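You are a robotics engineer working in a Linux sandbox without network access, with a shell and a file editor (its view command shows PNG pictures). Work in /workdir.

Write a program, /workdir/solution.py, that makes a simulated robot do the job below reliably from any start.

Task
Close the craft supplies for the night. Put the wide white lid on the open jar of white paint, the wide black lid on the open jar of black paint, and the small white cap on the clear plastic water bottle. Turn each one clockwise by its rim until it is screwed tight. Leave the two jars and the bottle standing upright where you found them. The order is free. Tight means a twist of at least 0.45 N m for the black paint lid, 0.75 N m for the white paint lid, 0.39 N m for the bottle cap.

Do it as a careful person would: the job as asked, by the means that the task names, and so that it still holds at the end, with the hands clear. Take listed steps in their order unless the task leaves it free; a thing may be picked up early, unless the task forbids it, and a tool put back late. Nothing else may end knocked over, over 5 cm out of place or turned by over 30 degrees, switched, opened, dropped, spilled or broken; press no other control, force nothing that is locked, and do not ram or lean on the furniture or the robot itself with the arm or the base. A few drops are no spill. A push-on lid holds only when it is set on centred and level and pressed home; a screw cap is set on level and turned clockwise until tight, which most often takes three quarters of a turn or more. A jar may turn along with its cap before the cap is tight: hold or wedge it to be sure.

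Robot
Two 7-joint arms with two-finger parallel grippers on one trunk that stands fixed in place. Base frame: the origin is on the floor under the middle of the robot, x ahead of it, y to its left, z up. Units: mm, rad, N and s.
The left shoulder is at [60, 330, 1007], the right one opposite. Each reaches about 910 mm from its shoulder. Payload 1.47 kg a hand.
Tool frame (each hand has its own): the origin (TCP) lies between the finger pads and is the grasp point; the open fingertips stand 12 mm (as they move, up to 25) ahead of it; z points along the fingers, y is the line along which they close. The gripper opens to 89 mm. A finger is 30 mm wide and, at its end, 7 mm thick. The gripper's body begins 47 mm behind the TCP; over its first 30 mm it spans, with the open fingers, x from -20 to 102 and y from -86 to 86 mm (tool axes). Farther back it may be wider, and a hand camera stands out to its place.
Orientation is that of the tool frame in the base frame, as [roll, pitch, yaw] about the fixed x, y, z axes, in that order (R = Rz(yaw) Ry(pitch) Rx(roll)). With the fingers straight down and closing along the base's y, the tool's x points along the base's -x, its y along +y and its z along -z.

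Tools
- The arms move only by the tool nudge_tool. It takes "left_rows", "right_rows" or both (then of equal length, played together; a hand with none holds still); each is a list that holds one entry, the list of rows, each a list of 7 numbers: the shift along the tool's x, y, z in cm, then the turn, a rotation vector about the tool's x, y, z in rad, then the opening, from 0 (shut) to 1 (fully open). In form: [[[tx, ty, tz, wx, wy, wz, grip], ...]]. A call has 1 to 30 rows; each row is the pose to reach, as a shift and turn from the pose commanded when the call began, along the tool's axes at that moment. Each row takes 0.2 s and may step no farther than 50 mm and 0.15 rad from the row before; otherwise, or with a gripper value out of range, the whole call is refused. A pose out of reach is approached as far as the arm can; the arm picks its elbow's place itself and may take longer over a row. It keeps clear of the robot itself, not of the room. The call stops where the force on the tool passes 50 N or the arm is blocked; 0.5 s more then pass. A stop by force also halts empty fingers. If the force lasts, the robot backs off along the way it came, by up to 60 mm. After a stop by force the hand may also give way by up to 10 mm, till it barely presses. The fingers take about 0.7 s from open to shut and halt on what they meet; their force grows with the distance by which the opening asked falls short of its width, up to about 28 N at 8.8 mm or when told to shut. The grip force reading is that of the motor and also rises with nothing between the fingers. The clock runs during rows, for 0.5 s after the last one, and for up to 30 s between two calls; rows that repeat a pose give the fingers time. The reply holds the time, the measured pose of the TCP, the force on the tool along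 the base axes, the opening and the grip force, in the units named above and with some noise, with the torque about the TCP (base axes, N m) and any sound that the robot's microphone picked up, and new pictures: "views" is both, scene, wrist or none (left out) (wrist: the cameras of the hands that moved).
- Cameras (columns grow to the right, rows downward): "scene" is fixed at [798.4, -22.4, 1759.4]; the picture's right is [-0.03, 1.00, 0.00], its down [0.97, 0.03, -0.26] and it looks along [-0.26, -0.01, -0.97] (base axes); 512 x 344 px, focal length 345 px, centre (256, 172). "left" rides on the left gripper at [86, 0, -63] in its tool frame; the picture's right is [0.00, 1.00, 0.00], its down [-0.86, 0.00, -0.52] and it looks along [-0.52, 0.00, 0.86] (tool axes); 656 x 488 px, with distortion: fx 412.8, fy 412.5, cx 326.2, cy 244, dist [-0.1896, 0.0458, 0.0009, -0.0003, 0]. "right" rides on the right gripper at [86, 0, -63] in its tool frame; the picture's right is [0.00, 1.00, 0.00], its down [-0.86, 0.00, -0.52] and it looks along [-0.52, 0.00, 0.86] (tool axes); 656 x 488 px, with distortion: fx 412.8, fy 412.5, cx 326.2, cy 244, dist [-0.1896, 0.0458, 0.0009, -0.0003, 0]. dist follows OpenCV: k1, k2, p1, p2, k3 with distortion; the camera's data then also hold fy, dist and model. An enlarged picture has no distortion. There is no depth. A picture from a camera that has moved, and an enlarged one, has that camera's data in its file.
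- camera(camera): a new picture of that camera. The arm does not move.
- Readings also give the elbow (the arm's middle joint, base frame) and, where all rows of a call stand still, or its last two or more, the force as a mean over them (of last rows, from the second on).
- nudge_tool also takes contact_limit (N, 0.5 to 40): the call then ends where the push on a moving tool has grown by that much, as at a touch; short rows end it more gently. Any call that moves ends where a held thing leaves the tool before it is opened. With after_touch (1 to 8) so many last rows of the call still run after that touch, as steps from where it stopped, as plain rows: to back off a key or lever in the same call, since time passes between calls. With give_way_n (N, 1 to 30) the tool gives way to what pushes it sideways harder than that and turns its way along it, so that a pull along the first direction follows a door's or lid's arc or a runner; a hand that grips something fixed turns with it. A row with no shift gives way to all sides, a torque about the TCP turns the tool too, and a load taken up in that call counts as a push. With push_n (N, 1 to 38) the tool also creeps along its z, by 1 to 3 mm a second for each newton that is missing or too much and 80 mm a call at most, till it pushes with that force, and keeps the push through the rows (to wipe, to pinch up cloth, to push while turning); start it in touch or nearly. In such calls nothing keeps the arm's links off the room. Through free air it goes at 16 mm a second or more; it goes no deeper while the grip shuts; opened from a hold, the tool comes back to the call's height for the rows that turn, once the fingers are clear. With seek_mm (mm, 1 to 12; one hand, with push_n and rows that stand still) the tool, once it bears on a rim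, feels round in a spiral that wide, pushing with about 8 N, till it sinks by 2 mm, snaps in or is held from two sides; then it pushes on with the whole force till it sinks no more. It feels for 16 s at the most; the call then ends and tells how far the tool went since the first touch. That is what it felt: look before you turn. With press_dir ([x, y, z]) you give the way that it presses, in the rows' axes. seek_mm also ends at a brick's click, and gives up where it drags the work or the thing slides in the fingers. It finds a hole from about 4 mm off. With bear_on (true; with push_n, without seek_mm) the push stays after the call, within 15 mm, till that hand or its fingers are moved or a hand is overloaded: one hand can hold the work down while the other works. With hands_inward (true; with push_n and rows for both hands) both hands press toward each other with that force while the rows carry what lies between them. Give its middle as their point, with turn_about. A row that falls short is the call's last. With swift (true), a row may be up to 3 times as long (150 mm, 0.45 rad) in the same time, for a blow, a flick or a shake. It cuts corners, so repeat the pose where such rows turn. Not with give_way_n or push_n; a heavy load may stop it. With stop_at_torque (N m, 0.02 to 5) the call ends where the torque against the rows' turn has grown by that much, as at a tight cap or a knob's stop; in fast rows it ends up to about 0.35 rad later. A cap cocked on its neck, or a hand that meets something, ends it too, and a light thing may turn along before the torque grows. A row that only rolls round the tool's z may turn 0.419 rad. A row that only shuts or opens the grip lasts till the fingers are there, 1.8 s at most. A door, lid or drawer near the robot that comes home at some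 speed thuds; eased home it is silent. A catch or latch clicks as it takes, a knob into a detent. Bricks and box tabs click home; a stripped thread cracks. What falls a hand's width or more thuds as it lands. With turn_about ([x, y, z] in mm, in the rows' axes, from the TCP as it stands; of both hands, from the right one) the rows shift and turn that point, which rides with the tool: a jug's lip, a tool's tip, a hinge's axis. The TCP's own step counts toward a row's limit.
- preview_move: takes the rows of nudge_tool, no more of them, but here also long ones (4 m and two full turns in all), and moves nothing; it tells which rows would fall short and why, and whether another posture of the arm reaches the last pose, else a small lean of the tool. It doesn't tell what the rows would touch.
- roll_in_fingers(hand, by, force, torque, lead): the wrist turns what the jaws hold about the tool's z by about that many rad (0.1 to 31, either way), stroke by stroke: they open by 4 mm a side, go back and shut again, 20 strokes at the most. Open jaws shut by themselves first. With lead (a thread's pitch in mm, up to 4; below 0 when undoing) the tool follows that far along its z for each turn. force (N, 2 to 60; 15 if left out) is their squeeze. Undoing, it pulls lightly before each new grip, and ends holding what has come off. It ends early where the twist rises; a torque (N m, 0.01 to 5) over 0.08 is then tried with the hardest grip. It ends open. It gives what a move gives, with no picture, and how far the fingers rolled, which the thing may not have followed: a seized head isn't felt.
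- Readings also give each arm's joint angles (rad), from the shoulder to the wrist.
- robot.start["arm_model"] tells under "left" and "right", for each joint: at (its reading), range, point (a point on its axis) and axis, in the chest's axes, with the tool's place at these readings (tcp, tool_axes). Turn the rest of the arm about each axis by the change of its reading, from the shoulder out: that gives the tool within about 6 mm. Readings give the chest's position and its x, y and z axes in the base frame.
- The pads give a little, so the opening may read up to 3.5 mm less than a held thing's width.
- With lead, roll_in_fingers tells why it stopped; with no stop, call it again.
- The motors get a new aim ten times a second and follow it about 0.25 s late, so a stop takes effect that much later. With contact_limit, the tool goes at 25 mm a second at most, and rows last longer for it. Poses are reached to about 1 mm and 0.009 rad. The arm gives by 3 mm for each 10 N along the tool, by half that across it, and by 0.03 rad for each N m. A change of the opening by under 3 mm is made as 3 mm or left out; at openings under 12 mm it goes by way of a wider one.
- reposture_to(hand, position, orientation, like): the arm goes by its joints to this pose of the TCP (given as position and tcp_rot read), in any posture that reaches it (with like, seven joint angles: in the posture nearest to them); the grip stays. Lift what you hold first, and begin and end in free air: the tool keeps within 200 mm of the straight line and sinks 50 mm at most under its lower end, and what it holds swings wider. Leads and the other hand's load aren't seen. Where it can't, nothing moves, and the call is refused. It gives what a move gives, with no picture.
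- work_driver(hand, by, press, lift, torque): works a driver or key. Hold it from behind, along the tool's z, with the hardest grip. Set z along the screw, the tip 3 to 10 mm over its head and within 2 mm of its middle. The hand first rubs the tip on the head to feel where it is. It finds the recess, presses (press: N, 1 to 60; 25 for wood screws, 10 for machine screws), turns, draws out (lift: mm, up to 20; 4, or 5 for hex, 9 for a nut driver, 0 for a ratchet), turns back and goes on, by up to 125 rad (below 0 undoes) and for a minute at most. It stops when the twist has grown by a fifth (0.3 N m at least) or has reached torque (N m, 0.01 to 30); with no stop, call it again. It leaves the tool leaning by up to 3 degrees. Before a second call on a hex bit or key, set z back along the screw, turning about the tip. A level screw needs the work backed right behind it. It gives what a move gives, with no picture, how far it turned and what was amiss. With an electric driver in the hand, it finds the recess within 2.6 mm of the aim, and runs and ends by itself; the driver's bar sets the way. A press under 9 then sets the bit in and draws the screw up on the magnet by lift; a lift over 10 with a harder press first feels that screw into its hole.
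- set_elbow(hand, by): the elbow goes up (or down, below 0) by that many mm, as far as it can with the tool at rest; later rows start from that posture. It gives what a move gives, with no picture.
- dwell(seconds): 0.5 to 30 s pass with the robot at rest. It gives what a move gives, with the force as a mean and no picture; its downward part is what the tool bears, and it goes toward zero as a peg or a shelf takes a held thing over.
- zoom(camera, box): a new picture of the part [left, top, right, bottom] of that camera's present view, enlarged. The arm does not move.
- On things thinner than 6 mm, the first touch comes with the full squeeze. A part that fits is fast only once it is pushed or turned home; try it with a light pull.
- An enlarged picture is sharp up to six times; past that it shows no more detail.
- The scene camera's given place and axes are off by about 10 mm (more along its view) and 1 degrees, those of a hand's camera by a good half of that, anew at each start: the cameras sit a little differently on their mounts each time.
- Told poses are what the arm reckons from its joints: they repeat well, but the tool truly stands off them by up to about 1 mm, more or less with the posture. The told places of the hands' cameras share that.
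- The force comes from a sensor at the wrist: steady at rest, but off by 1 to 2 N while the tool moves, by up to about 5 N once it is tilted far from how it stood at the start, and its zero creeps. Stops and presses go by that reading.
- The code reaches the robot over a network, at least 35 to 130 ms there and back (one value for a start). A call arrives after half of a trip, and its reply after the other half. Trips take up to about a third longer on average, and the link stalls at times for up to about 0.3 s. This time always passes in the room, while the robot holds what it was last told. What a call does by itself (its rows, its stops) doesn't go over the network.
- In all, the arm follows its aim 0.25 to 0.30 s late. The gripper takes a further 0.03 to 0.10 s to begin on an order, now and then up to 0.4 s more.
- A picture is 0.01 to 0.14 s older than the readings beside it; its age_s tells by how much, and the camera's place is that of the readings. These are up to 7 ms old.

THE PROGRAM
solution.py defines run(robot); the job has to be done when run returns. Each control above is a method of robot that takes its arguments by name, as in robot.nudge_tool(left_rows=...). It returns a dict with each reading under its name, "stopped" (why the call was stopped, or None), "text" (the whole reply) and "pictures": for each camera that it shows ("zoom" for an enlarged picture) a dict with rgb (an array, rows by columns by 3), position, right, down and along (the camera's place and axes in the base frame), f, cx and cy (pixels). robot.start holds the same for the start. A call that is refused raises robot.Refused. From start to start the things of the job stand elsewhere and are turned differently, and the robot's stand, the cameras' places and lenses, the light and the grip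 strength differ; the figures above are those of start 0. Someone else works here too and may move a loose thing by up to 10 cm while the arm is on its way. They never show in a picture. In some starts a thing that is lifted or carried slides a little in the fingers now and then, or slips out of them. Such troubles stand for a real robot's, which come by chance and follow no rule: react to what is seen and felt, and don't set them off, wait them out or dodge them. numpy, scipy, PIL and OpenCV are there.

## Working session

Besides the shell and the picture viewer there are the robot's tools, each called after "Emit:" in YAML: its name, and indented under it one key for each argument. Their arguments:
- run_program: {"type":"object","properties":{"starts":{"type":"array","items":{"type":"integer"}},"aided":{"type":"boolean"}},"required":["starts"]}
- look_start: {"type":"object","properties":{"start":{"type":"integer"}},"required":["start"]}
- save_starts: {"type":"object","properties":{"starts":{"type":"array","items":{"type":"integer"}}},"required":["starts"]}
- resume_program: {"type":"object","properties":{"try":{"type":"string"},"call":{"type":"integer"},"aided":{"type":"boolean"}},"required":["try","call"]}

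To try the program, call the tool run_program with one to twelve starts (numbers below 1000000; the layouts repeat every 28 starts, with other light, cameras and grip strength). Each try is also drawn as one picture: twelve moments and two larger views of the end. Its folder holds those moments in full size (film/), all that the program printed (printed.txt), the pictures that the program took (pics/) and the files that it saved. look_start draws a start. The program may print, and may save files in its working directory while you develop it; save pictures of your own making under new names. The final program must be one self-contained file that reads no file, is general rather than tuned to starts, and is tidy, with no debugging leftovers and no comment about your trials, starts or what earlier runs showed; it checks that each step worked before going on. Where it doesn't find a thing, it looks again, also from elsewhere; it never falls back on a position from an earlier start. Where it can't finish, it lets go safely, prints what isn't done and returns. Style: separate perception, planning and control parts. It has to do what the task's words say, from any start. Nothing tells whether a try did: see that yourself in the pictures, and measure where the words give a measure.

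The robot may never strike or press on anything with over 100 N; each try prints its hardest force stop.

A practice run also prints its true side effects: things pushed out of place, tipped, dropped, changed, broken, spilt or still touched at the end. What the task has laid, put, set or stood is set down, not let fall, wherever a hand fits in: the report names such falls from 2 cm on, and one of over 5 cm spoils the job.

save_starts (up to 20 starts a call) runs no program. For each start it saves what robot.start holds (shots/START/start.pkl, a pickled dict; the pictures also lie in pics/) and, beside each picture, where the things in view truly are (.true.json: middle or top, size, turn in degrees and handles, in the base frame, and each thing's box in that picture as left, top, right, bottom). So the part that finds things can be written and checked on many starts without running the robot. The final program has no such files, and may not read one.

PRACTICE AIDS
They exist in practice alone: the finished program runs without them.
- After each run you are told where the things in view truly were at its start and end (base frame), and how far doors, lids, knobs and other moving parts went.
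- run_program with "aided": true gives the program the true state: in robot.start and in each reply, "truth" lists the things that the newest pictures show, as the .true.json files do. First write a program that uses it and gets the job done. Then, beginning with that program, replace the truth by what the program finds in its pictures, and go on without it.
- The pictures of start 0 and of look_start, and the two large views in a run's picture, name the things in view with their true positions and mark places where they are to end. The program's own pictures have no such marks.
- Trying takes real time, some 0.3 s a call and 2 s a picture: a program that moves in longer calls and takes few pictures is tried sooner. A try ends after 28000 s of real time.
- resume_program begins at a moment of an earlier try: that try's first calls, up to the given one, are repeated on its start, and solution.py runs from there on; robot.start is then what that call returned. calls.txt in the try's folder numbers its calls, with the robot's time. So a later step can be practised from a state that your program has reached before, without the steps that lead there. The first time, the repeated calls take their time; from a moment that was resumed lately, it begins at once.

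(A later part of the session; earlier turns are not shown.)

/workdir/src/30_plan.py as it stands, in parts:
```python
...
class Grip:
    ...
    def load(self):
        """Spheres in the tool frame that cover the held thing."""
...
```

```bash
cd /workdir && cat src/30_plan.py
```

```text
# =============================================================================
# Planning
# =============================================================================

class Arm:
    """An arm's kinematics.  It follows a path as the robot does: by least joint motion."""

    def __init__(self, start, hand):
        model = start["arm_model"][hand]
        chest, turn = np.array(start["chest position"]), np.array(start["chest axes"]).T
        self.zero = np.array(model["at"])
        self.limits = np.array(model["range"])
        self.axes = unit(np.array(model["axis"]) @ turn.T)
        self.points = np.array(model["point"]) @ turn.T + chest
        self.tcp = turn @ model["tcp"] + chest
        self.tool = turn @ np.array(model["tool_axes"]).T
        self.cross = np.cross(np.eye(3), self.axes[:, None, :])
        self.shoulder = self.points[0]
        self.side = np.sign(self.shoulder[1])
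        self.home = np.r_[self.shoulder + [270.0, 70.0 * self.side, 70.0], 0.0, rad(70)]
        self.home_joints = self.solve(np.array([0, -0.6, 0, 2.3, 0, 1.1, 0.0]), self.home, 60)[0]

    def frames(self, joints):
        """The TCP, the tool's axes, and each joint's axis and a point on it."""
        angle = (joints - self.zero)[:, None, None]
        turns = np.eye(3) + np.sin(angle) * self.cross + (1 - np.cos(angle)) * self.cross @ self.cross
        shifts = self.points - (turns @ self.points[:, :, None])[:, :, 0]
        turn, shift = np.eye(3), np.zeros(3)
        axes, points = np.empty((7, 3)), np.empty((7, 3))
        for i in range(7):
            axes[i], points[i] = turn @ self.axes[i], turn @ self.points[i] + shift
            turn, shift = turn @ turns[i], shift + turn @ shifts[i]
        return turn @ self.tcp + shift, turn @ self.tool, axes, points

    def solve(self, joints, pose, rounds=5):
        """The joints nearest to the given ones that reach the pose, with their frames."""
        goal = axes_of(*pose[3:])
        for _ in range(rounds):
            tcp, tool, axes, points = self.frames(joints)
            turn = goal @ tool.T
            error = np.r_[(pose[:3] - tcp) / 300, (turn - turn.T)[[2, 0, 1], [1, 2, 0]] / 2]
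            if np.abs(error).max() < 3e-3:
                return joints, axes, points
            arms = (tcp - points) / 300
            moves = axes[:, [1, 2, 0]] * arms[:, [2, 0, 1]] - axes[:, [2, 0, 1]] * arms[:, [1, 2, 0]]
            jacobian = np.hstack([moves, axes])
            step = jacobian @ np.linalg.solve(jacobian.T @ jacobian + 3e-4 * np.eye(6), error)
            joints = joints + step * min(1.0, 0.3 / np.abs(step).max())
        return None

    def follow(self, joints, poses):
        """The last joints and the spheres that the links sweep, or None if the arm can't."""
        swept = []
        for pose in poses:
            found = self.solve(joints, pose)
            if found is None or np.abs(found[0] - joints).max() > 0.45:
                return None
            joints = found[0]
            near_end = min((joints - self.limits[:, 0]).min(), (self.limits[:, 1] - joints).min())
            if near_end < 0.12 or joints[3] < 0.62:
                return None
            swept.append(link_spheres(*found[1:]))
        return joints, np.vstack(swept)

    def spheres(self, joints, opening):
        """The whole arm with its hand."""
        tcp, tool, axes, points = self.frames(joints)
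        hand = hand_spheres(opening)
        return np.vstack([link_spheres(axes, points), np.c_[hand[:, :3] @ tool.T + tcp, hand[:, 3]]])

    def radial(self, point):
        """The heading that points from the shoulder to the point."""
        return bearing(np.asarray(point)[:2] - self.shoulder[:2])


def link_spheres(axes, points):
    """Rows of [x, y, z, radius] that cover the links from the elbow to the flange."""
    elbow, wrist, flange = points[3], points[5], points[6]
    fore = wrist - elbow
    centres = [elbow, elbow + 0.25 * fore, elbow + 0.5 * fore, elbow + 0.75 * fore,
               wrist + 35 * axes[5], wrist - 35 * axes[5], (wrist + flange) / 2]
    return np.c_[centres, [70, 65, 75, 80, 52, 52, 58]]


def hand_spheres(opening):
    """Rows of [x, y, z, radius] in the tool frame that cover the gripper and its camera."""
    half, tip, knuckle = opening / 2, fingertip(opening), 48 + 0.34 * opening
    rows = []
    for side in (-1, 1):
        rows += [(x, side * (half + 3.5), tip - 3.5, 3.5) for x in (-11.5, -4, 4, 11.5)]
        rows += [(x, side * (half + 6.5), tip - back, 7) for x in (-8, 8) for back in (17, 30, 43)]
        rows += [(0, side * knuckle, -58, 11), (0, side * (half + 12 + knuckle) / 2, -42, 11)]
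        rows += [(x, side * y, -59, 13) for x in (-14, 14) for y in (13, 39)]
        rows += [(0, side * 23, z, radius) for z, radius in ((-78, 32), (-105, 34), (-130, 36))]
        rows += [(-50, side * 8, z, 9) for z in (-92, -111)]
    rows += [(0, 0, -165, 42), (0, 0, -190, 42), (94, 0, -83, 20), (72, 0, -102, 9), (52, 0, -114, 9)]
    return np.array(rows, float)


def placed(spheres, poses):
    """Spheres of the tool frame at each of the poses, as one list."""
    poses = np.atleast_2d(poses)
    centres = spheres[:, :3] @ axes_of(poses[:, 3], poses[:, 4]).transpose(0, 2, 1) + poses[:, None, :3]
    return np.c_[centres.reshape(-1, 3), np.tile(spheres[:, 3], len(poses))]


@dataclass(frozen=True)
class Grip:
    """How a hand takes an upright thing: its axis, at a height, lies at a point of the tool."""
    shape: Shape
    height: float
    tilt: float
    point: tuple
    opening: float
    standoff: float

    def pose(self, foot, heading):
        return pose_at(foot + self.height * UP, np.array(self.point), heading, self.tilt)

    def load(self):
        """Spheres in the tool frame that cover the held thing."""
        rows, bottom = [], 0.0
        for radius, top in self.shape.outline:
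            rows += [((radius - 6) * np.cos(a), (radius - 6) * np.sin(a), z - self.height, 6.5)
                     for z in np.linspace(bottom + 6.5, top - 6.5, int((top - bottom) / 30) + 2)
                     for a in np.linspace(0, 2 * np.pi, 10, endpoint=False)]
            bottom = top
        rows = np.array(rows)
        return np.c_[rows[:, :3] @ axes_of(0.0, self.tilt) + self.point, rows[:, 3]]

    def closed_hand(self):
        return hand_spheres(2 * self.shape.radius)


def lid_grip(shape, lean):
    """The pads' ends on the rim; the hand leans to its camera's side."""
    across = np.sign(lean) * min(7.0, abs(lean) * 25)
    dip = (15 - abs(across)) * np.sin(abs(lean))
    ahead = fingertip(2 * shape.radius) - (shape.height / 2 - 1.0 - dip) / np.cos(lean)
    return Grip(shape, shape.height / 2, np.pi / 2 + lean, (across, 0.0, ahead), 2 * shape.radius + 20, 65.0)


def body_grip(shape, height, tilt, ahead=10.0):
    return Grip(shape, height, rad(tilt), (0.0, 0.0, ahead), FULL_OPENING, 90.0)


HOLDS = {JAR: [body_grip(JAR, 30, 23, 12)],
         BOTTLE: [body_grip(BOTTLE, 95, 10), body_grip(BOTTLE, 75, 20)]}
CARRIES = {JAR: [body_grip(JAR, 36, tilt) for tilt in (90, 70, 50)] + [body_grip(JAR, 32, 30)],
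           BOTTLE: [body_grip(BOTTLE, 95, 10), body_grip(BOTTLE, 100, 30), body_grip(BOTTLE, 95, 20)]}
LEANS = {LID: [rad(20), rad(28)], CAP: [rad(20), rad(10)]}
HOVER = 28.0
CARRY_LIFT = 24.0


@dataclass
class Room:
    """What a moving hand has to keep clear of."""
    table: float
    feet: dict
    clutter: "Clutter"
    robot: np.ndarray = field(default_factory=lambda: np.zeros((0, 4)))

    def without(self, *names):
        return replace(self, feet={n: f for n, f in self.feet.items() if n not in names})

    def moved(self, name, foot):
        return replace(self, feet={**self.feet, name: foot})

    def beside(self, spheres):
        return replace(self, robot=spheres)

    def is_clear(self, spheres, margin, floor=-0.5):
        centres, radii = spheres[:, :3], spheres[:, 3]
        heights = centres[:, 2] - self.table
        if (heights - radii).min() < floor:
            return False
        for name, foot in self.feet.items():
            distances = np.hypot(*(centres[:, :2] - foot[:2]).T)
            for radius, top in SHAPES[name].outline:
                top += foot[2] - self.table + 3
                gaps = np.hypot(np.maximum(distances - radius, 0), np.maximum(heights - top, 0))
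                if (gaps - radii).min() < margin:
                    return False
        if (self.clutter.gaps(centres[:, :2], heights) - radii).min() < margin:
            return False
        if len(self.robot):
            low, high = self.robot[:, :3].min(0) - 170, self.robot[:, :3].max(0) + 170
            near = spheres[((centres > low) & (centres < high)).all(1)]
            gaps = cdist(near[:, :3], self.robot[:, :3]) - near[:, 3:] - self.robot[:, 3]
            fingers = (near[:, 3:] < 8) & (self.robot[:, 3] < 8)
            if (gaps < np.where(fingers, 0.0, max(margin, 12.0))).any():
                return False
        return True


@dataclass
class Route:
    """Waypoints that an arm can follow, and the joints with which it arrives."""
    waypoints: list
    joints: np.ndarray


def check_route(arm, joints, waypoints, body, room, margin, floor=-0.5):
    """The route, if the arm can follow it with the given spheres at its tool, else None."""
    poses = densify(waypoints, 20.0)
    if not room.is_clear(placed(body, poses), margin, floor):
        return None
    followed = arm.follow(joints, densify(waypoints))
    if followed is None or not room.is_clear(followed[1], 12.0, 5.0):
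        return None
    return Route(list(waypoints), followed[0])


def find_route(arm, joints, start, goal, body, room, level=False):
    """A way between two poses: straight, over a higher level or round by the side."""
    def at_height(pose, z):
        return np.r_[pose[:2], max(z, pose[2]), pose[3:]]

    def detours():
        yield []
        top, middle = max(start[2], goal[2]), (start + goal) / 2
        if not level:
            for rise in (0, 50, 110, 180):
                yield [at_height(start, top + rise), at_height(goal, top + rise)]
                yield [at_height(goal, goal[2] + rise + 40)]
            for back, rise in product((70, 140), (30, 110)):
                yield [shifted(backed(goal, back), rise * UP)]
                yield [shifted(backed(start, back), rise * UP)]
        for distance, angle in product((70, 140, 210), np.arange(8) * np.pi / 4):
            aside = distance * np.array([np.cos(angle), np.sin(angle), 0])
            yield [shifted(middle, aside)]
            yield [shifted(start, aside), shifted(goal, aside)]
            yield [shifted(start, aside)]
            yield [shifted(goal, aside)]

    ends = placed(body, [start, goal])
    margins = [m for m in (22.0, 12.0, 5.0) if room.is_clear(ends, m)]
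    for margin in margins[:2]:
        for vias in detours():
            route = check_route(arm, joints, [start, *vias, goal], body, room, margin)
            if route:
                return route
    return None


def plan_approach(arm, joints, start, grip, name, heading, room):
    """The route to the standoff before a thing and the joints at the grasp, or None."""
    grasp = grip.pose(room.feet[name], heading)
    standoff, hand = backed(grasp, grip.standoff), hand_spheres(grip.opening)
    if not (within_reach(arm, grasp) and within_reach(arm, standoff)
            and room.without(name).is_clear(placed(hand, densify([standoff, grasp], 15.0)), 6.0)):
        return None
    route = find_route(arm, joints, start, standoff, hand, room)
    closing = route and check_route(arm, route.joints, [standoff, grasp], hand, room.without(name), 6.0)
    return closing and (route, closing.joints)


def within_reach(arm, pose):
    """A quick test on the wrist's distance from the shoulder."""
    along = axes_of(*pose[3:])[:, 2]
    behind = pose[:3] - 247 * along - arm.shoulder
    lengthwise = behind @ along
    sideways = np.linalg.norm(behind - lengthwise * along)
    return 170 < np.hypot(lengthwise, sideways - 76) < 643


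def headings_about(middle, spread, step=15):
    """Headings round the given one, the nearest first."""
    return [middle + rad(d) for d in sorted(range(-spread, spread + 1, step), key=abs)]


@dataclass
class Closing:
    """How a container gets its lid: who holds it and how, and how the other hand works."""
    holder: str
    hold: Grip
    hold_heading: float
    grip: Grip
    stroke: tuple
    pick_heading: float


@dataclass
class Carry:
    hand: str
    grip: Grip
    headings: tuple


class Planner:
    def __init__(self, start):
        self.arms = {hand: Arm(start, hand) for hand in HANDS}

    def with_other_home(self, room, hand):
        arm = self.arms[other(hand)]
        return room.beside(arm.spheres(arm.home_joints, FULL_OPENING))

    def nearer_first(self, point):
        return sorted(HANDS, key=lambda hand: np.linalg.norm(point[:2] - self.arms[hand].shoulder[:2]))

    def from_home(self, hand, grip, name, heading, room):
        arm = self.arms[hand]
        return plan_approach(arm, arm.home_joints, arm.home, grip, name, heading, room)

    def plan_closing(self, job, room):
        """A way to close the container where it stands, or None."""
        foot, shape = room.feet[job.container], SHAPES[job.container]
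        for turner in self.nearer_first(room.feet[job.lid]):
            holder = other(turner)
            arm = self.arms[holder]
            leans = [lean for lean in LEANS[SHAPES[job.lid]]
                     if self.strokes_in_reach(turner, job, lean, foot)]
            if not leans:
                continue
            for hold, heading in product(HOLDS[shape], headings_about(-arm.side * rad(70), 60)):
                held = self.from_home(holder, hold, job.container, heading, self.with_other_home(room, holder))
                if not held:
                    continue
                beside = room.beside(arm.spheres(held[1], 2 * shape.radius))
                for lean in leans:
                    found = self.plan_turning(turner, job, lid_grip(SHAPES[job.lid], lean), heading, beside)
                    if found:
                        return Closing(holder, hold, heading, *found)
        return None

    def strokes_in_reach(self, hand, job, lean, foot):
        arm, grip = self.arms[hand], lid_grip(SHAPES[job.lid], lean)
        above = foot + (SHAPES[job.container].height + HOVER) * UP
        return any(within_reach(arm, grip.pose(above, arm.side * rad(a))) for a in (40, 70, 100))

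    def plan_turning(self, hand, job, grip, opposite, room):
        """The lid's grip, the stroke's first and last heading, and the heading for the pick."""
        arm, foot = self.arms[hand], room.feet[job.container]
        rim = foot + SHAPES[job.container].height * UP
        seat = rim - (SHAPES[job.lid].height - 2.5) * UP
        hand_open, free = hand_spheres(grip.opening), room.without(job.container, job.lid)
        for sweep, middle in product((rad(80), rad(55), rad(35)), headings_about(opposite, 30)):
            first, last = middle + sweep / 2, middle - sweep / 2
            stroke = [grip.pose(seat, heading) for heading in np.linspace(first, last, 9)]
            hover = grip.pose(rim + HOVER * UP, first)
            away = [backed(pose, 45.0) for pose in stroke]
            if not (all(within_reach(arm, pose) for pose in [hover, *stroke, *away])
                    and free.is_clear(placed(hand_open, [hover, *stroke, *away]), 10.0)):
                continue
            entry = find_route(arm, arm.home_joints, arm.home, hover, hand_open, room.without(job.lid))
            if not (entry and check_route(arm, entry.joints, [hover, *stroke], hand_open, free, 10.0)):
                continue
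            for heading in self.pick_headings(hand, room.feet[job.lid], first):
                picked = self.from_home(hand, grip, job.lid, heading, room)
                start = grip.pose(room.feet[job.lid], heading)
                route = picked and plan_lid_carry(arm, picked[1], start, hover, grip, room.without(job.lid))
                if route and check_route(arm, route.joints, [hover, *stroke], hand_open, free, 10.0):
                    return grip, (first, last), heading
        return None

    def pick_headings(self, hand, foot, then):
        middle = self.arms[hand].radial(foot)
        return sorted(headings_about(middle, 150), key=lambda heading: abs(heading - then))

    def plan_carry(self, name, spot, room):
        """A way to take a container to a spot, which also serves to bring it back, or None."""
        foot = room.feet[name]
        for grip, hand in product(CARRIES[SHAPES[name]], self.nearer_first((foot + spot) / 2)):
            arm, clear = self.arms[hand], self.with_other_home(room, hand)
            for heading in headings_about(arm.radial(foot), 90):
                picked = self.from_home(hand, grip, name, heading, clear)
                if not picked:
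                    continue
                for end in (heading + rad(turn) for turn in (0, 25, -25, 50, -50)):
                    if (self.from_home(hand, grip, name, end, clear.moved(name, spot))
                            and plan_level_carry(arm, picked[1], grip.pose(foot, heading),
                                                 grip.pose(spot, end), grip, clear.without(name))):
                        return Carry(hand, grip, (heading, end))
        return None

    def free_spots(self, name, room):
        """Bare places between the arms, those with most room and shortest way first."""
        spots = []
        for x, y in product(np.arange(420.0, 621, 40), np.arange(-160.0, 161, 40)):
            spot = np.array([x, y, room.table])
            gap = min([np.linalg.norm((foot - spot)[:2]) - SHAPES[n].radius
                       for n, foot in room.feet.items() if n != name]
                      + [room.clutter.bare_radius(spot)])
            way = np.linalg.norm(spot - room.feet[name])
            if gap > 55 and way > 30:
                spots.append((0.3 * way + 0.2 * abs(y) - min(gap, 130), tuple(spot)))
        return [np.array(spot) for _, spot in sorted(spots)]

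    def plan_work_spot(self, job, room):
        """A spot where the container can be closed, and how it gets there, or None."""
        for spot in self.free_spots(job.container, room):
            if self.plan_closing(job, room.moved(job.container, spot)):
                carry = self.plan_carry(job.container, spot, room)
                if carry:
                    return spot, carry
        return None


def plan_lid_carry(arm, joints, start, goal, grip, room):
    """From the table straight up, then on to the goal with the lid in the fingers."""
    body = np.vstack([grip.closed_hand(), grip.load()])
    raised = shifted(start, 40.0 * UP)
    lift = check_route(arm, joints, [start, raised], body, room, 4.0)
    route = lift and find_route(arm, lift.joints, raised, goal, body, room)
    return route and Route([start, *route.waypoints], route.joints)


def plan_level_carry(arm, joints, start, goal, grip, room):
    """Low over the table, round whatever stands in the way."""
    body = np.vstack([grip.closed_hand(), grip.load()])
    raised, above = shifted(start, CARRY_LIFT * UP), shifted(goal, CARRY_LIFT * UP)
    lift = check_route(arm, joints, [start, raised], body, room, 4.0)
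    route = lift and find_route(arm, lift.joints, raised, above, body, room, level=True)
    down = route and check_route(arm, route.joints, [above, goal], body, room, 4.0)
    return down and Route([start, *route.waypoints, goal], down.joints)
```

```bash
cd /workdir && cat src/40_ctrl.py dev/e5.py dev/util.py dev/fake.py dev/layouts.py dev/cam.py tmp/p1.py
```

```text
# =============================================================================
# Control
# =============================================================================

class Hands:
    """Moves the hands along poses and keeps the newest readings."""

    def __init__(self, robot):
        self.robot = robot
        self.readings = dict(robot.start)
        self.opening = {hand: FULL_OPENING for hand in HANDS}
        self.heading = {hand: 0.0 for hand in HANDS}

    def note(self, reply):
        self.readings.update(reply)
        return reply

    def frame(self, hand):
        return (np.array(self.readings[f"{hand}_position"], float),
                Rotation.from_euler("xyz", self.readings[f"{hand}_tcp_rot"]).as_matrix())

    def pose(self, hand):
        position, tool = self.frame(hand)
        heading = np.arctan2(tool[0, 1], -tool[1, 1])
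        heading = self.heading[hand] + wrap(heading - self.heading[hand])
        return np.r_[position, heading, np.arctan2(-tool[2, 2], tool[2, 0])]

    def joints(self, hand):
        return np.array(self.readings[f"{hand}_joint angles"], float)

    def width(self, hand):
        return float(self.readings[f"{hand}_width"])

    def force(self, hand):
        return np.array(self.readings[f"{hand}_ft_force"], float)

    def torque(self, hand):
        return np.array(self.readings[f"{hand}_wrist_torque"], float)

    def play(self, hand, poses, **options):
        """One call of rows; tells whether it was stopped."""
        position, tool = self.frame(hand)
        poses = np.atleast_2d(poses)
        turns = Rotation.from_matrix(tool.T @ axes_of(poses[:, 3], poses[:, 4])).as_rotvec()
        rows = np.c_[(poses[:, :3] - position) @ tool / 10, turns,
                     np.full(len(poses), self.opening[hand] / FULL_OPENING)]
        reply = self.note(self.robot.nudge_tool(**{f"{hand}_rows": [rows.tolist()]}, **options))
        self.heading[hand] = poses[-1, 3]
        return bool(reply["stopped"])

    def move(self, hand, waypoints, step=30.0, turn=0.12):
        """Through the waypoints, with a short halt at each so that no corner is cut."""
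        corners = [self.pose(hand), *waypoints]
        poses = np.vstack([np.vstack([densify(leg, step, turn), leg[1]])
                           for leg in zip(corners[:-1], corners[1:])])
        for part in np.array_split(poses, int(np.ceil(len(poses) / 24))):
            if self.play(hand, part):
                raise Trouble(f"the {hand} hand was stopped: {self.readings['stopped']}")
            if np.linalg.norm((self.pose(hand) - part[-1])[:3]) > 8:
                raise Trouble(f"the {hand} hand fell short of its aim")

    def feel(self, hand, goal, limit, step=4.0):
        """Slowly toward the goal; tells whether the hand met something."""
        poses = densify([self.pose(hand), goal], step)
        return any(self.play(hand, part, contact_limit=limit)
                   for part in np.array_split(poses, int(np.ceil(len(poses) / 30))))

    def rest(self, hand, rows=3, **options):
        rows = [[0.0] * 6 + [self.opening[hand] / FULL_OPENING]] * rows
        return self.note(self.robot.nudge_tool(**{f"{hand}_rows": [rows]}, **options))

    def set_opening(self, hand, opening):
        self.opening[hand] = opening
        self.rest(hand)

    def reposture(self, hand, pose, joints):
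        orientation = Rotation.from_matrix(axes_of(*pose[3:])).as_euler("xyz")
        self.note(self.robot.reposture_to(hand=hand, position=pose[:3].tolist(),
                                          orientation=orientation.tolist(), like=joints.tolist()))
        self.heading[hand] = pose[3]


def run(robot):
    H=Hands(robot); P=Planner(robot.start); feet=true_feet(robot.start); room=Room(760.,feet,Clutter(feet['black lid']))
    for h in HANDS:
        H.reposture(h,P.arms[h].home,P.arms[h].home_joints); show(H,'home',h); print(H.joints(h),P.arms[h].home_joints)
    for job in JOBS:
        c=P.plan_closing(job,room)
        if not c: print('skip',job); continue
        h=c.holder; t=other(h); foot=feet[job.container]; shape=SHAPES[job.container]; lid=SHAPES[job.lid]
        print('=====',job,h,np.degrees(c.hold_heading),np.degrees(c.stroke),np.degrees(c.grip.tilt))
        route,q=P.from_home(h,c.hold,job.container,c.hold_heading,P.with_other_home(room,h))
        H.move(h,route.waypoints[1:]); keep(H,job.container+'_pre',robot.camera(camera=h))
        print('met',H.feel(h,c.hold.pose(foot,c.hold_heading),4,8)); H.set_opening(h,0); show(H,'held',h); print(H.joints(h),q)
        keep(H,job.container+'_held',tell(robot,[job.container],h))
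        beside=room.beside(P.arms[h].spheres(H.joints(h),62))
        g=c.grip; route,q=P.from_home(t,g,job.lid,c.pick_heading,beside); H.opening[t]=g.opening
        H.move(t,route.waypoints[1:]); keep(H,job.lid+'_pre',robot.camera(camera=t))
        start=g.pose(feet[job.lid],c.pick_heading)
        print('met',H.feel(t,start,3,8)); H.set_opening(t,0); show(H,'lid',t)
        rim=foot+shape.height*UP; hover=g.pose(rim+HOVER*UP,c.stroke[0])
        route=plan_lid_carry(P.arms[t],H.joints(t),start,hover,g,beside.without(job.lid))
        H.move(t,route.waypoints[1:]); show(H,'hover',t); keep(H,job.lid+'_hover',tell(robot,[job.lid,job.container],t))
        H.move(t,[g.pose(rim+6*UP,c.stroke[0])]); z0=g.pose(rim,c.stroke[0])[2]
        print('met',H.feel(t,g.pose(rim-14*UP,c.stroke[0]),3,2)); show(H,'touch',t); print('depth',z0-H.pose(t)[2])
        H.play(t,[shifted(H.pose(t),-2*UP)]*3); show(H,'push',t); print('depth',z0-H.pose(t)[2])
        tell(robot,[job.lid,job.container],t)
        total=0; done=0
        for s in range(24):
            sweep=c.stroke[0]-c.stroke[1]; p0=H.pose(t); n=int(sweep/0.08)+1
            stop=H.play(t,[shifted(swung(p0,foot,-sweep*k/n),-0.3*k/n*UP) for k in range(1,n+1)],stop_at_torque=job.twist*0.6)
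            total+=p0[3]-H.pose(t)[3]
            show(H,' turn %.0f tw %.2f %.2f depth %.1f'%(np.degrees(total),twist(H,t,foot),twist(H,h,foot),z0-H.pose(t)[2]),t)
            if stop:
                tell(robot,[job.lid,job.container],t)
                for k in range(12):
                    p0=H.pose(t); H.play(t,[swung(p0,foot,-0.025)]*3); total+=p0[3]-H.pose(t)[3]
                    show(H,'   inc %.1f tw %.2f %.2f'%(np.degrees(total),twist(H,t,foot),twist(H,h,foot)),t)
                    if k%4==3: tell(robot,[job.lid,job.container],t)
                break
            if s%4==0: tell(robot,[job.lid,job.container],t)
            H.set_opening(t,2*lid.radius+12); p0=H.pose(t)
            H.play(t,[swung(p0,foot,(c.stroke[0]-p0[3])*k/n) for k in range(1,n+1)]); H.set_opening(t,0)
        H.set_opening(t,g.opening); H.move(t,[backed(H.pose(t),50)]); keep(H,job.lid+'_done',tell(robot,[job.lid,job.container],t))
        room=room.without(job.lid); beside=beside.without(job.lid)
        a=P.arms[t]; H.move(t,find_route(a,H.joints(t),H.pose(t),a.home,hand_spheres(g.opening),beside).waypoints[1:]); H.opening[t]=FULL_OPENING
        H.set_opening(h,FULL_OPENING); H.move(h,[backed(H.pose(h),90)],15)
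        a=P.arms[h]; H.move(h,find_route(a,H.joints(h),H.pose(h),a.home,hand_spheres(88),P.with_other_home(room,h)).waypoints[1:])
        for h in HANDS: print(H.joints(h)); H.reposture(h,P.arms[h].home,P.arms[h].home_joints)
import pickle
np.set_printoptions(precision=2,suppress=True,linewidth=220)
NAMES={'white paint jar':'white jar','black paint jar':'black jar','water bottle':'bottle','white paint lid':'white lid','black paint lid':'black lid','bottle cap':'cap'}
def things(rep): return rep['truth']['things'] if isinstance(rep['truth'],dict) else rep['truth']
def true_feet(rep):
    th={NAMES[t['name']]:np.array([*t['centre'][:2],t['foot_top_z'][0]]) for t in things(rep) if t['name'] in NAMES}
    if 'black lid' not in th: th['black lid']=th['white lid']-[0,340,0]
    th.setdefault('white lid',th['black lid']+[0,340,0]); th.setdefault('cap',th['black lid']+[140,40,0])
    return th
def tell(robot,names,cam='scene'):
    rep=robot.camera(camera=cam)
    for t in things(rep):
        if NAMES.get(t['name']) in names: print('      TRUE',t['name'],t['centre'],t['yaw'],t['tilt'],t['foot_top_z'])
    return rep
def show(H,tag,h):
    l=H.readings; p=H.pose(h)
    print(tag,h,'t',l['time_s'],p[:3],np.degrees(p[3:]),'F',l[h+'_ft_force'],'T',l[h+'_wrist_torque'],'w',l[h+'_width'],'gf',l[h+'_grip_force'],'stop',(l['stopped'] or '')[:70], [v for k,v in l.items() if 'sound' in k])
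def keep(H,name,rep):
    pickle.dump({**rep,'state':{k:v for k,v in H.readings.items() if k!='pictures'}},open(name+'.pkl','wb'))
def twist(H,h,c):
    return H.torque(h)[2]+np.cross((H.frame(h)[0]-c)/1000,H.force(h))[2]
class Clutter:
    """ground-truth stand-in: boxes relative to the black lid"""
    def __init__(s,lid):
        o=np.array(lid[:2])-[530,-220]; s.o=o
        s.items=[(745,-245,20,30),(719,41,14,10),(745,93,17,10),(819,-168,30,12),(834,-362,70,35),(900,-195,70,48),(980,-200,60,12),(735,195,62,14),(735,265,62,14),(735,430,80,14),(866,245,60,14)]
    def gaps(s,xy,h):
        g=np.full(len(h),1e3)
        for x,y,r,t in s.items:
            d=np.hypot(*(xy-s.o-[x,y]).T); g=np.minimum(g,np.hypot(np.maximum(d-r,0),np.maximum(h-t,0)))
        return g
    def bare_radius(s,spot):
        return min(s.gaps(spot[None,:2],np.zeros(1))[0],spot[0]-(s.o[0]+400))
import json,pickle,numpy as np
NAMES={'white paint jar':'white jar','black paint jar':'black jar','water bottle':'bottle','white paint lid':'white lid','black paint lid':'black lid','bottle cap':'cap'}
def layout(s):
    th={}
    for k in (s%28,s%28+28):
        for c in ['scene','left','right']:
            try:
                for t in json.load(open(f'/workdir/shots/{k}/pics/000_{c}.true.json'))['things']:
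                    if t['name'] in NAMES: th[NAMES[t['name']]]=np.array([*t['centre'][:2],760.])
            except FileNotFoundError: pass
    if 'black lid' not in th: th['black lid']=th['white lid']-[0,340,0]
    th['white lid']=th['black lid']+[0,340,0]; th['cap']=th['black lid']+[140,40,0]
    return th
import numpy as np, cv2, pickle, json
from scipy.spatial.transform import Rotation as Rot
def proj(c,P):
    P=np.asarray(P,float); d=P-np.array(c['position'])
    z=d@np.array(c['along']); x=d@np.array(c['right'])/z; y=d@np.array(c['down'])/z
    if c.get('dist') is not None:
        k1,k2,p1,p2,k3=c['dist']; r2=x*x+y*y; f=1+k1*r2+k2*r2*r2+k3*r2**3
        x,y=x*f+2*p1*x*y+p2*(r2+2*x*x), y*f+p1*(r2+2*y*y)+2*p2*x*y
    return np.stack([c['f']*x+c['cx'],c.get('fy',c['f'])*y+c['cy']],-1)
def rect(c,o,ex,ey,xr,yr,s=4,grid=10):
    xs=np.arange(xr[0],xr[1],1/s); ys=np.arange(yr[1],yr[0],-1/s)
    P=o+xs[None,:,None]*ex+ys[:,None,None]*ey
    uv=proj(c,P).astype(np.float32)
    im=cv2.remap(np.ascontiguousarray(c['rgb'][:,:,::-1]),uv[...,0]-0.5,uv[...,1]-0.5,cv2.INTER_CUBIC)
    if grid:
        ov=im.copy()
        for x in range(int(np.ceil(xr[0]/grid))*grid,int(xr[1]),grid):
            u=int((x-xr[0])*s); cv2.line(ov,(u,0),(u,im.shape[0]),(0,0,255) if x%50==0 else (255,128,0),1)
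            if x%(2*grid)==0: cv2.putText(im,str(x),(u+2,12),0,0.4,(0,120,0),1);cv2.putText(ov,str(x),(u+2,12),0,0.4,(0,120,0),1)
        for y in range(int(np.ceil(yr[0]/grid))*grid,int(yr[1]),grid):
            v=int((yr[1]-y)*s); cv2.line(ov,(0,v),(im.shape[1],v),(0,0,255) if y%50==0 else (255,128,0),1)
            cv2.putText(im,str(y),(2,v-2),0,0.4,(0,120,0),1);cv2.putText(ov,str(y),(2,v-2),0,0.4,(0,120,0),1)
        im=cv2.addWeighted(im,0.7,ov,0.3,0)
    return im
def pose(st,h): return np.array(st[h+'_position']),Rot.from_euler('xyz',st[h+'_tcp_rot']).as_matrix()
import sys,time; sys.path.insert(0,'dev')
from layouts import *
exec(open('src/00_head.py').read()+open('src/30_plan.py').read()+open('dev/fake.py').read())
np.set_printoptions(precision=2,suppress=True,linewidth=200)
st=pickle.load(open('shots/0/start.pkl','rb'))
P=Planner(st)
for h in HANDS: print(P.arms[h].home,P.arms[h].home_joints)
for s in map(int,sys.argv[1:]):
    feet=layout(s); room=Room(760.,feet,Clutter(feet['black lid']))
    for job in JOBS:
        t=time.time(); c=P.plan_closing(job,room); msg=''
        if not c:
            w=P.plan_work_spot(job,room)
            if w: msg=f'carry to {w[0][:2]} {w[1].hand} tilt {np.degrees(w[1].grip.tilt):.0f} {np.degrees(w[1].headings)}'; c=P.plan_closing(job,room.moved(job.container,w[0]))
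        print(s,job.container,feet[job.container][:2],msg, c and f'hold {c.holder} {np.degrees(c.hold_heading):.0f} t{np.degrees(c.hold.tilt):.0f} lean {np.degrees(c.grip.tilt)-90:.0f} stroke {np.degrees(c.stroke)} pick {np.degrees(c.pick_heading):.0f}', f'{time.time()-t:.1f}s',flush=True)
        room=room.without(job.lid)
```

```bash
cd /workdir && ls runs/007_start3 runs/007_start3/pics | head -80; cat mont.py; cat > tmp/v1.py <<'E'
import pickle,cv2,numpy as np,glob
ims=[]
for n in ['black jar_pre','black jar_held','black lid_pre','black lid_hover','black lid_done','white jar_pre']:
    r=pickle.load(open(f'runs/007_start3/{n}.pkl','rb')); k=list(r['pictures'])[0]; im=np.ascontiguousarray(r['pictures'][k]['rgb'][:,:,::-1]); cv2.putText(im,n,(5,20),0,0.7,(0,0,255),2); ims.append(im)
cv2.imwrite('tmp/m.png',np.vstack([np.hstack(ims[:3]),np.hstack(ims[3:])]))
ims=[]
for n in ['white lid_pre','white lid_hover','bottle_pre','bottle_held','cap_pre','cap_hover']:
    r=pickle.load(open(f'runs/007_start3/{n}.pkl','rb')); k=list(r['pictures'])[0]; im=np.ascontiguousarray(r['pictures'][k]['rgb'][:,:,::-1]); cv2.putText(im,n,(5,20),0,0.7,(0,0,255),2); ims.append(im)
cv2.imwrite('tmp/m1.png',np.vstack([np.hstack(ims[:3]),np.hstack(ims[3:])]))
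print({k:v for k,v in r['pictures'][k].items() if k!='rgb'})
E
python3 tmp/v1.py
```

```text
runs/007_start3:
black jar_held.pkl
black jar_pre.pkl
black lid_done.pkl
black lid_hover.pkl
black lid_pre.pkl
bottle_held.pkl
bottle_pre.pkl
calls.txt
cap_done.pkl
cap_hover.pkl
cap_pre.pkl
film
film.png
pics
printed.txt
solution.py
white jar_held.pkl
white jar_pre.pkl
white lid_done.pkl
white lid_hover.pkl
white lid_pre.pkl

runs/007_start3/pics:
000_left.json
000_left.png
000_right.json
000_right.png
000_scene.json
000_scene.png
005_right.json
005_right.png
009_right.json
009_right.png
012_left.json
012_left.png
017_left.json
017_left.png
021_left.json
021_left.png
024_left.json
024_left.png
046_left.json
046_left.png
063_left.json
063_left.png
069_left.json
069_left.png
074_left.json
074_left.png
080_left.json
080_left.png
084_left.json
084_left.png
096_right.json
096_right.png
099_right.json
099_right.png
102_left.json
102_left.png
107_left.json
107_left.png
111_left.json
111_left.png
113_left.json
113_left.png
134_left.json
134_left.png
148_left.json
148_left.png
154_left.json
154_left.png
159_left.json
159_left.png
165_left.json
165_left.png
168_left.json
168_left.png
179_left.json
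179_left.png
import sys, cv2, numpy as np
def mont(files, cols, out, scale=1.0, labels=None):
    ims=[cv2.imread(f) if isinstance(f,str) else f for f in files]
    h=max(i.shape[0] for i in ims); w=max(i.shape[1] for i in ims)
    rows=(len(ims)+cols-1)//cols
    M=np.zeros((rows*h,cols*w,3),np.uint8)
    for k,i in enumerate(ims):
        i=i.copy()
        if labels: cv2.putText(i,str(labels[k]),(5,20),0,0.6,(0,0,255),2)
        M[(k//cols)*h:(k//cols)*h+i.shape[0],(k%cols)*w:(k%cols)*w+i.shape[1]]=i
    if scale!=1: M=cv2.resize(M,None,fx=scale,fy=scale,interpolation=cv2.INTER_AREA if scale<1 else cv2.INTER_CUBIC)
    cv2.imwrite(out,M)
if __name__=='__main__':
    mont(sys.argv[3:],int(sys.argv[2]),sys.argv[1],labels=[f.split('/')[-1][:-4] for f in sys.argv[3:]])
{'position': array([ 669.3, -105.3, 1035.3]), 'right': array([-0.9921,  0.1254,  0.0066]), 'down': array([0.0838, 0.6217, 0.7787]), 'along': array([ 0.0935,  0.7731, -0.6274]), 'f': 412.8, 'cx': 326.2, 'cy': 244.0, 'fy': 412.5, 'dist': array([-0.1896,  0.0458,  0.0009, -0.0003,  0.    ]), 'model': 'radial', 'age_s': 0.031}
```

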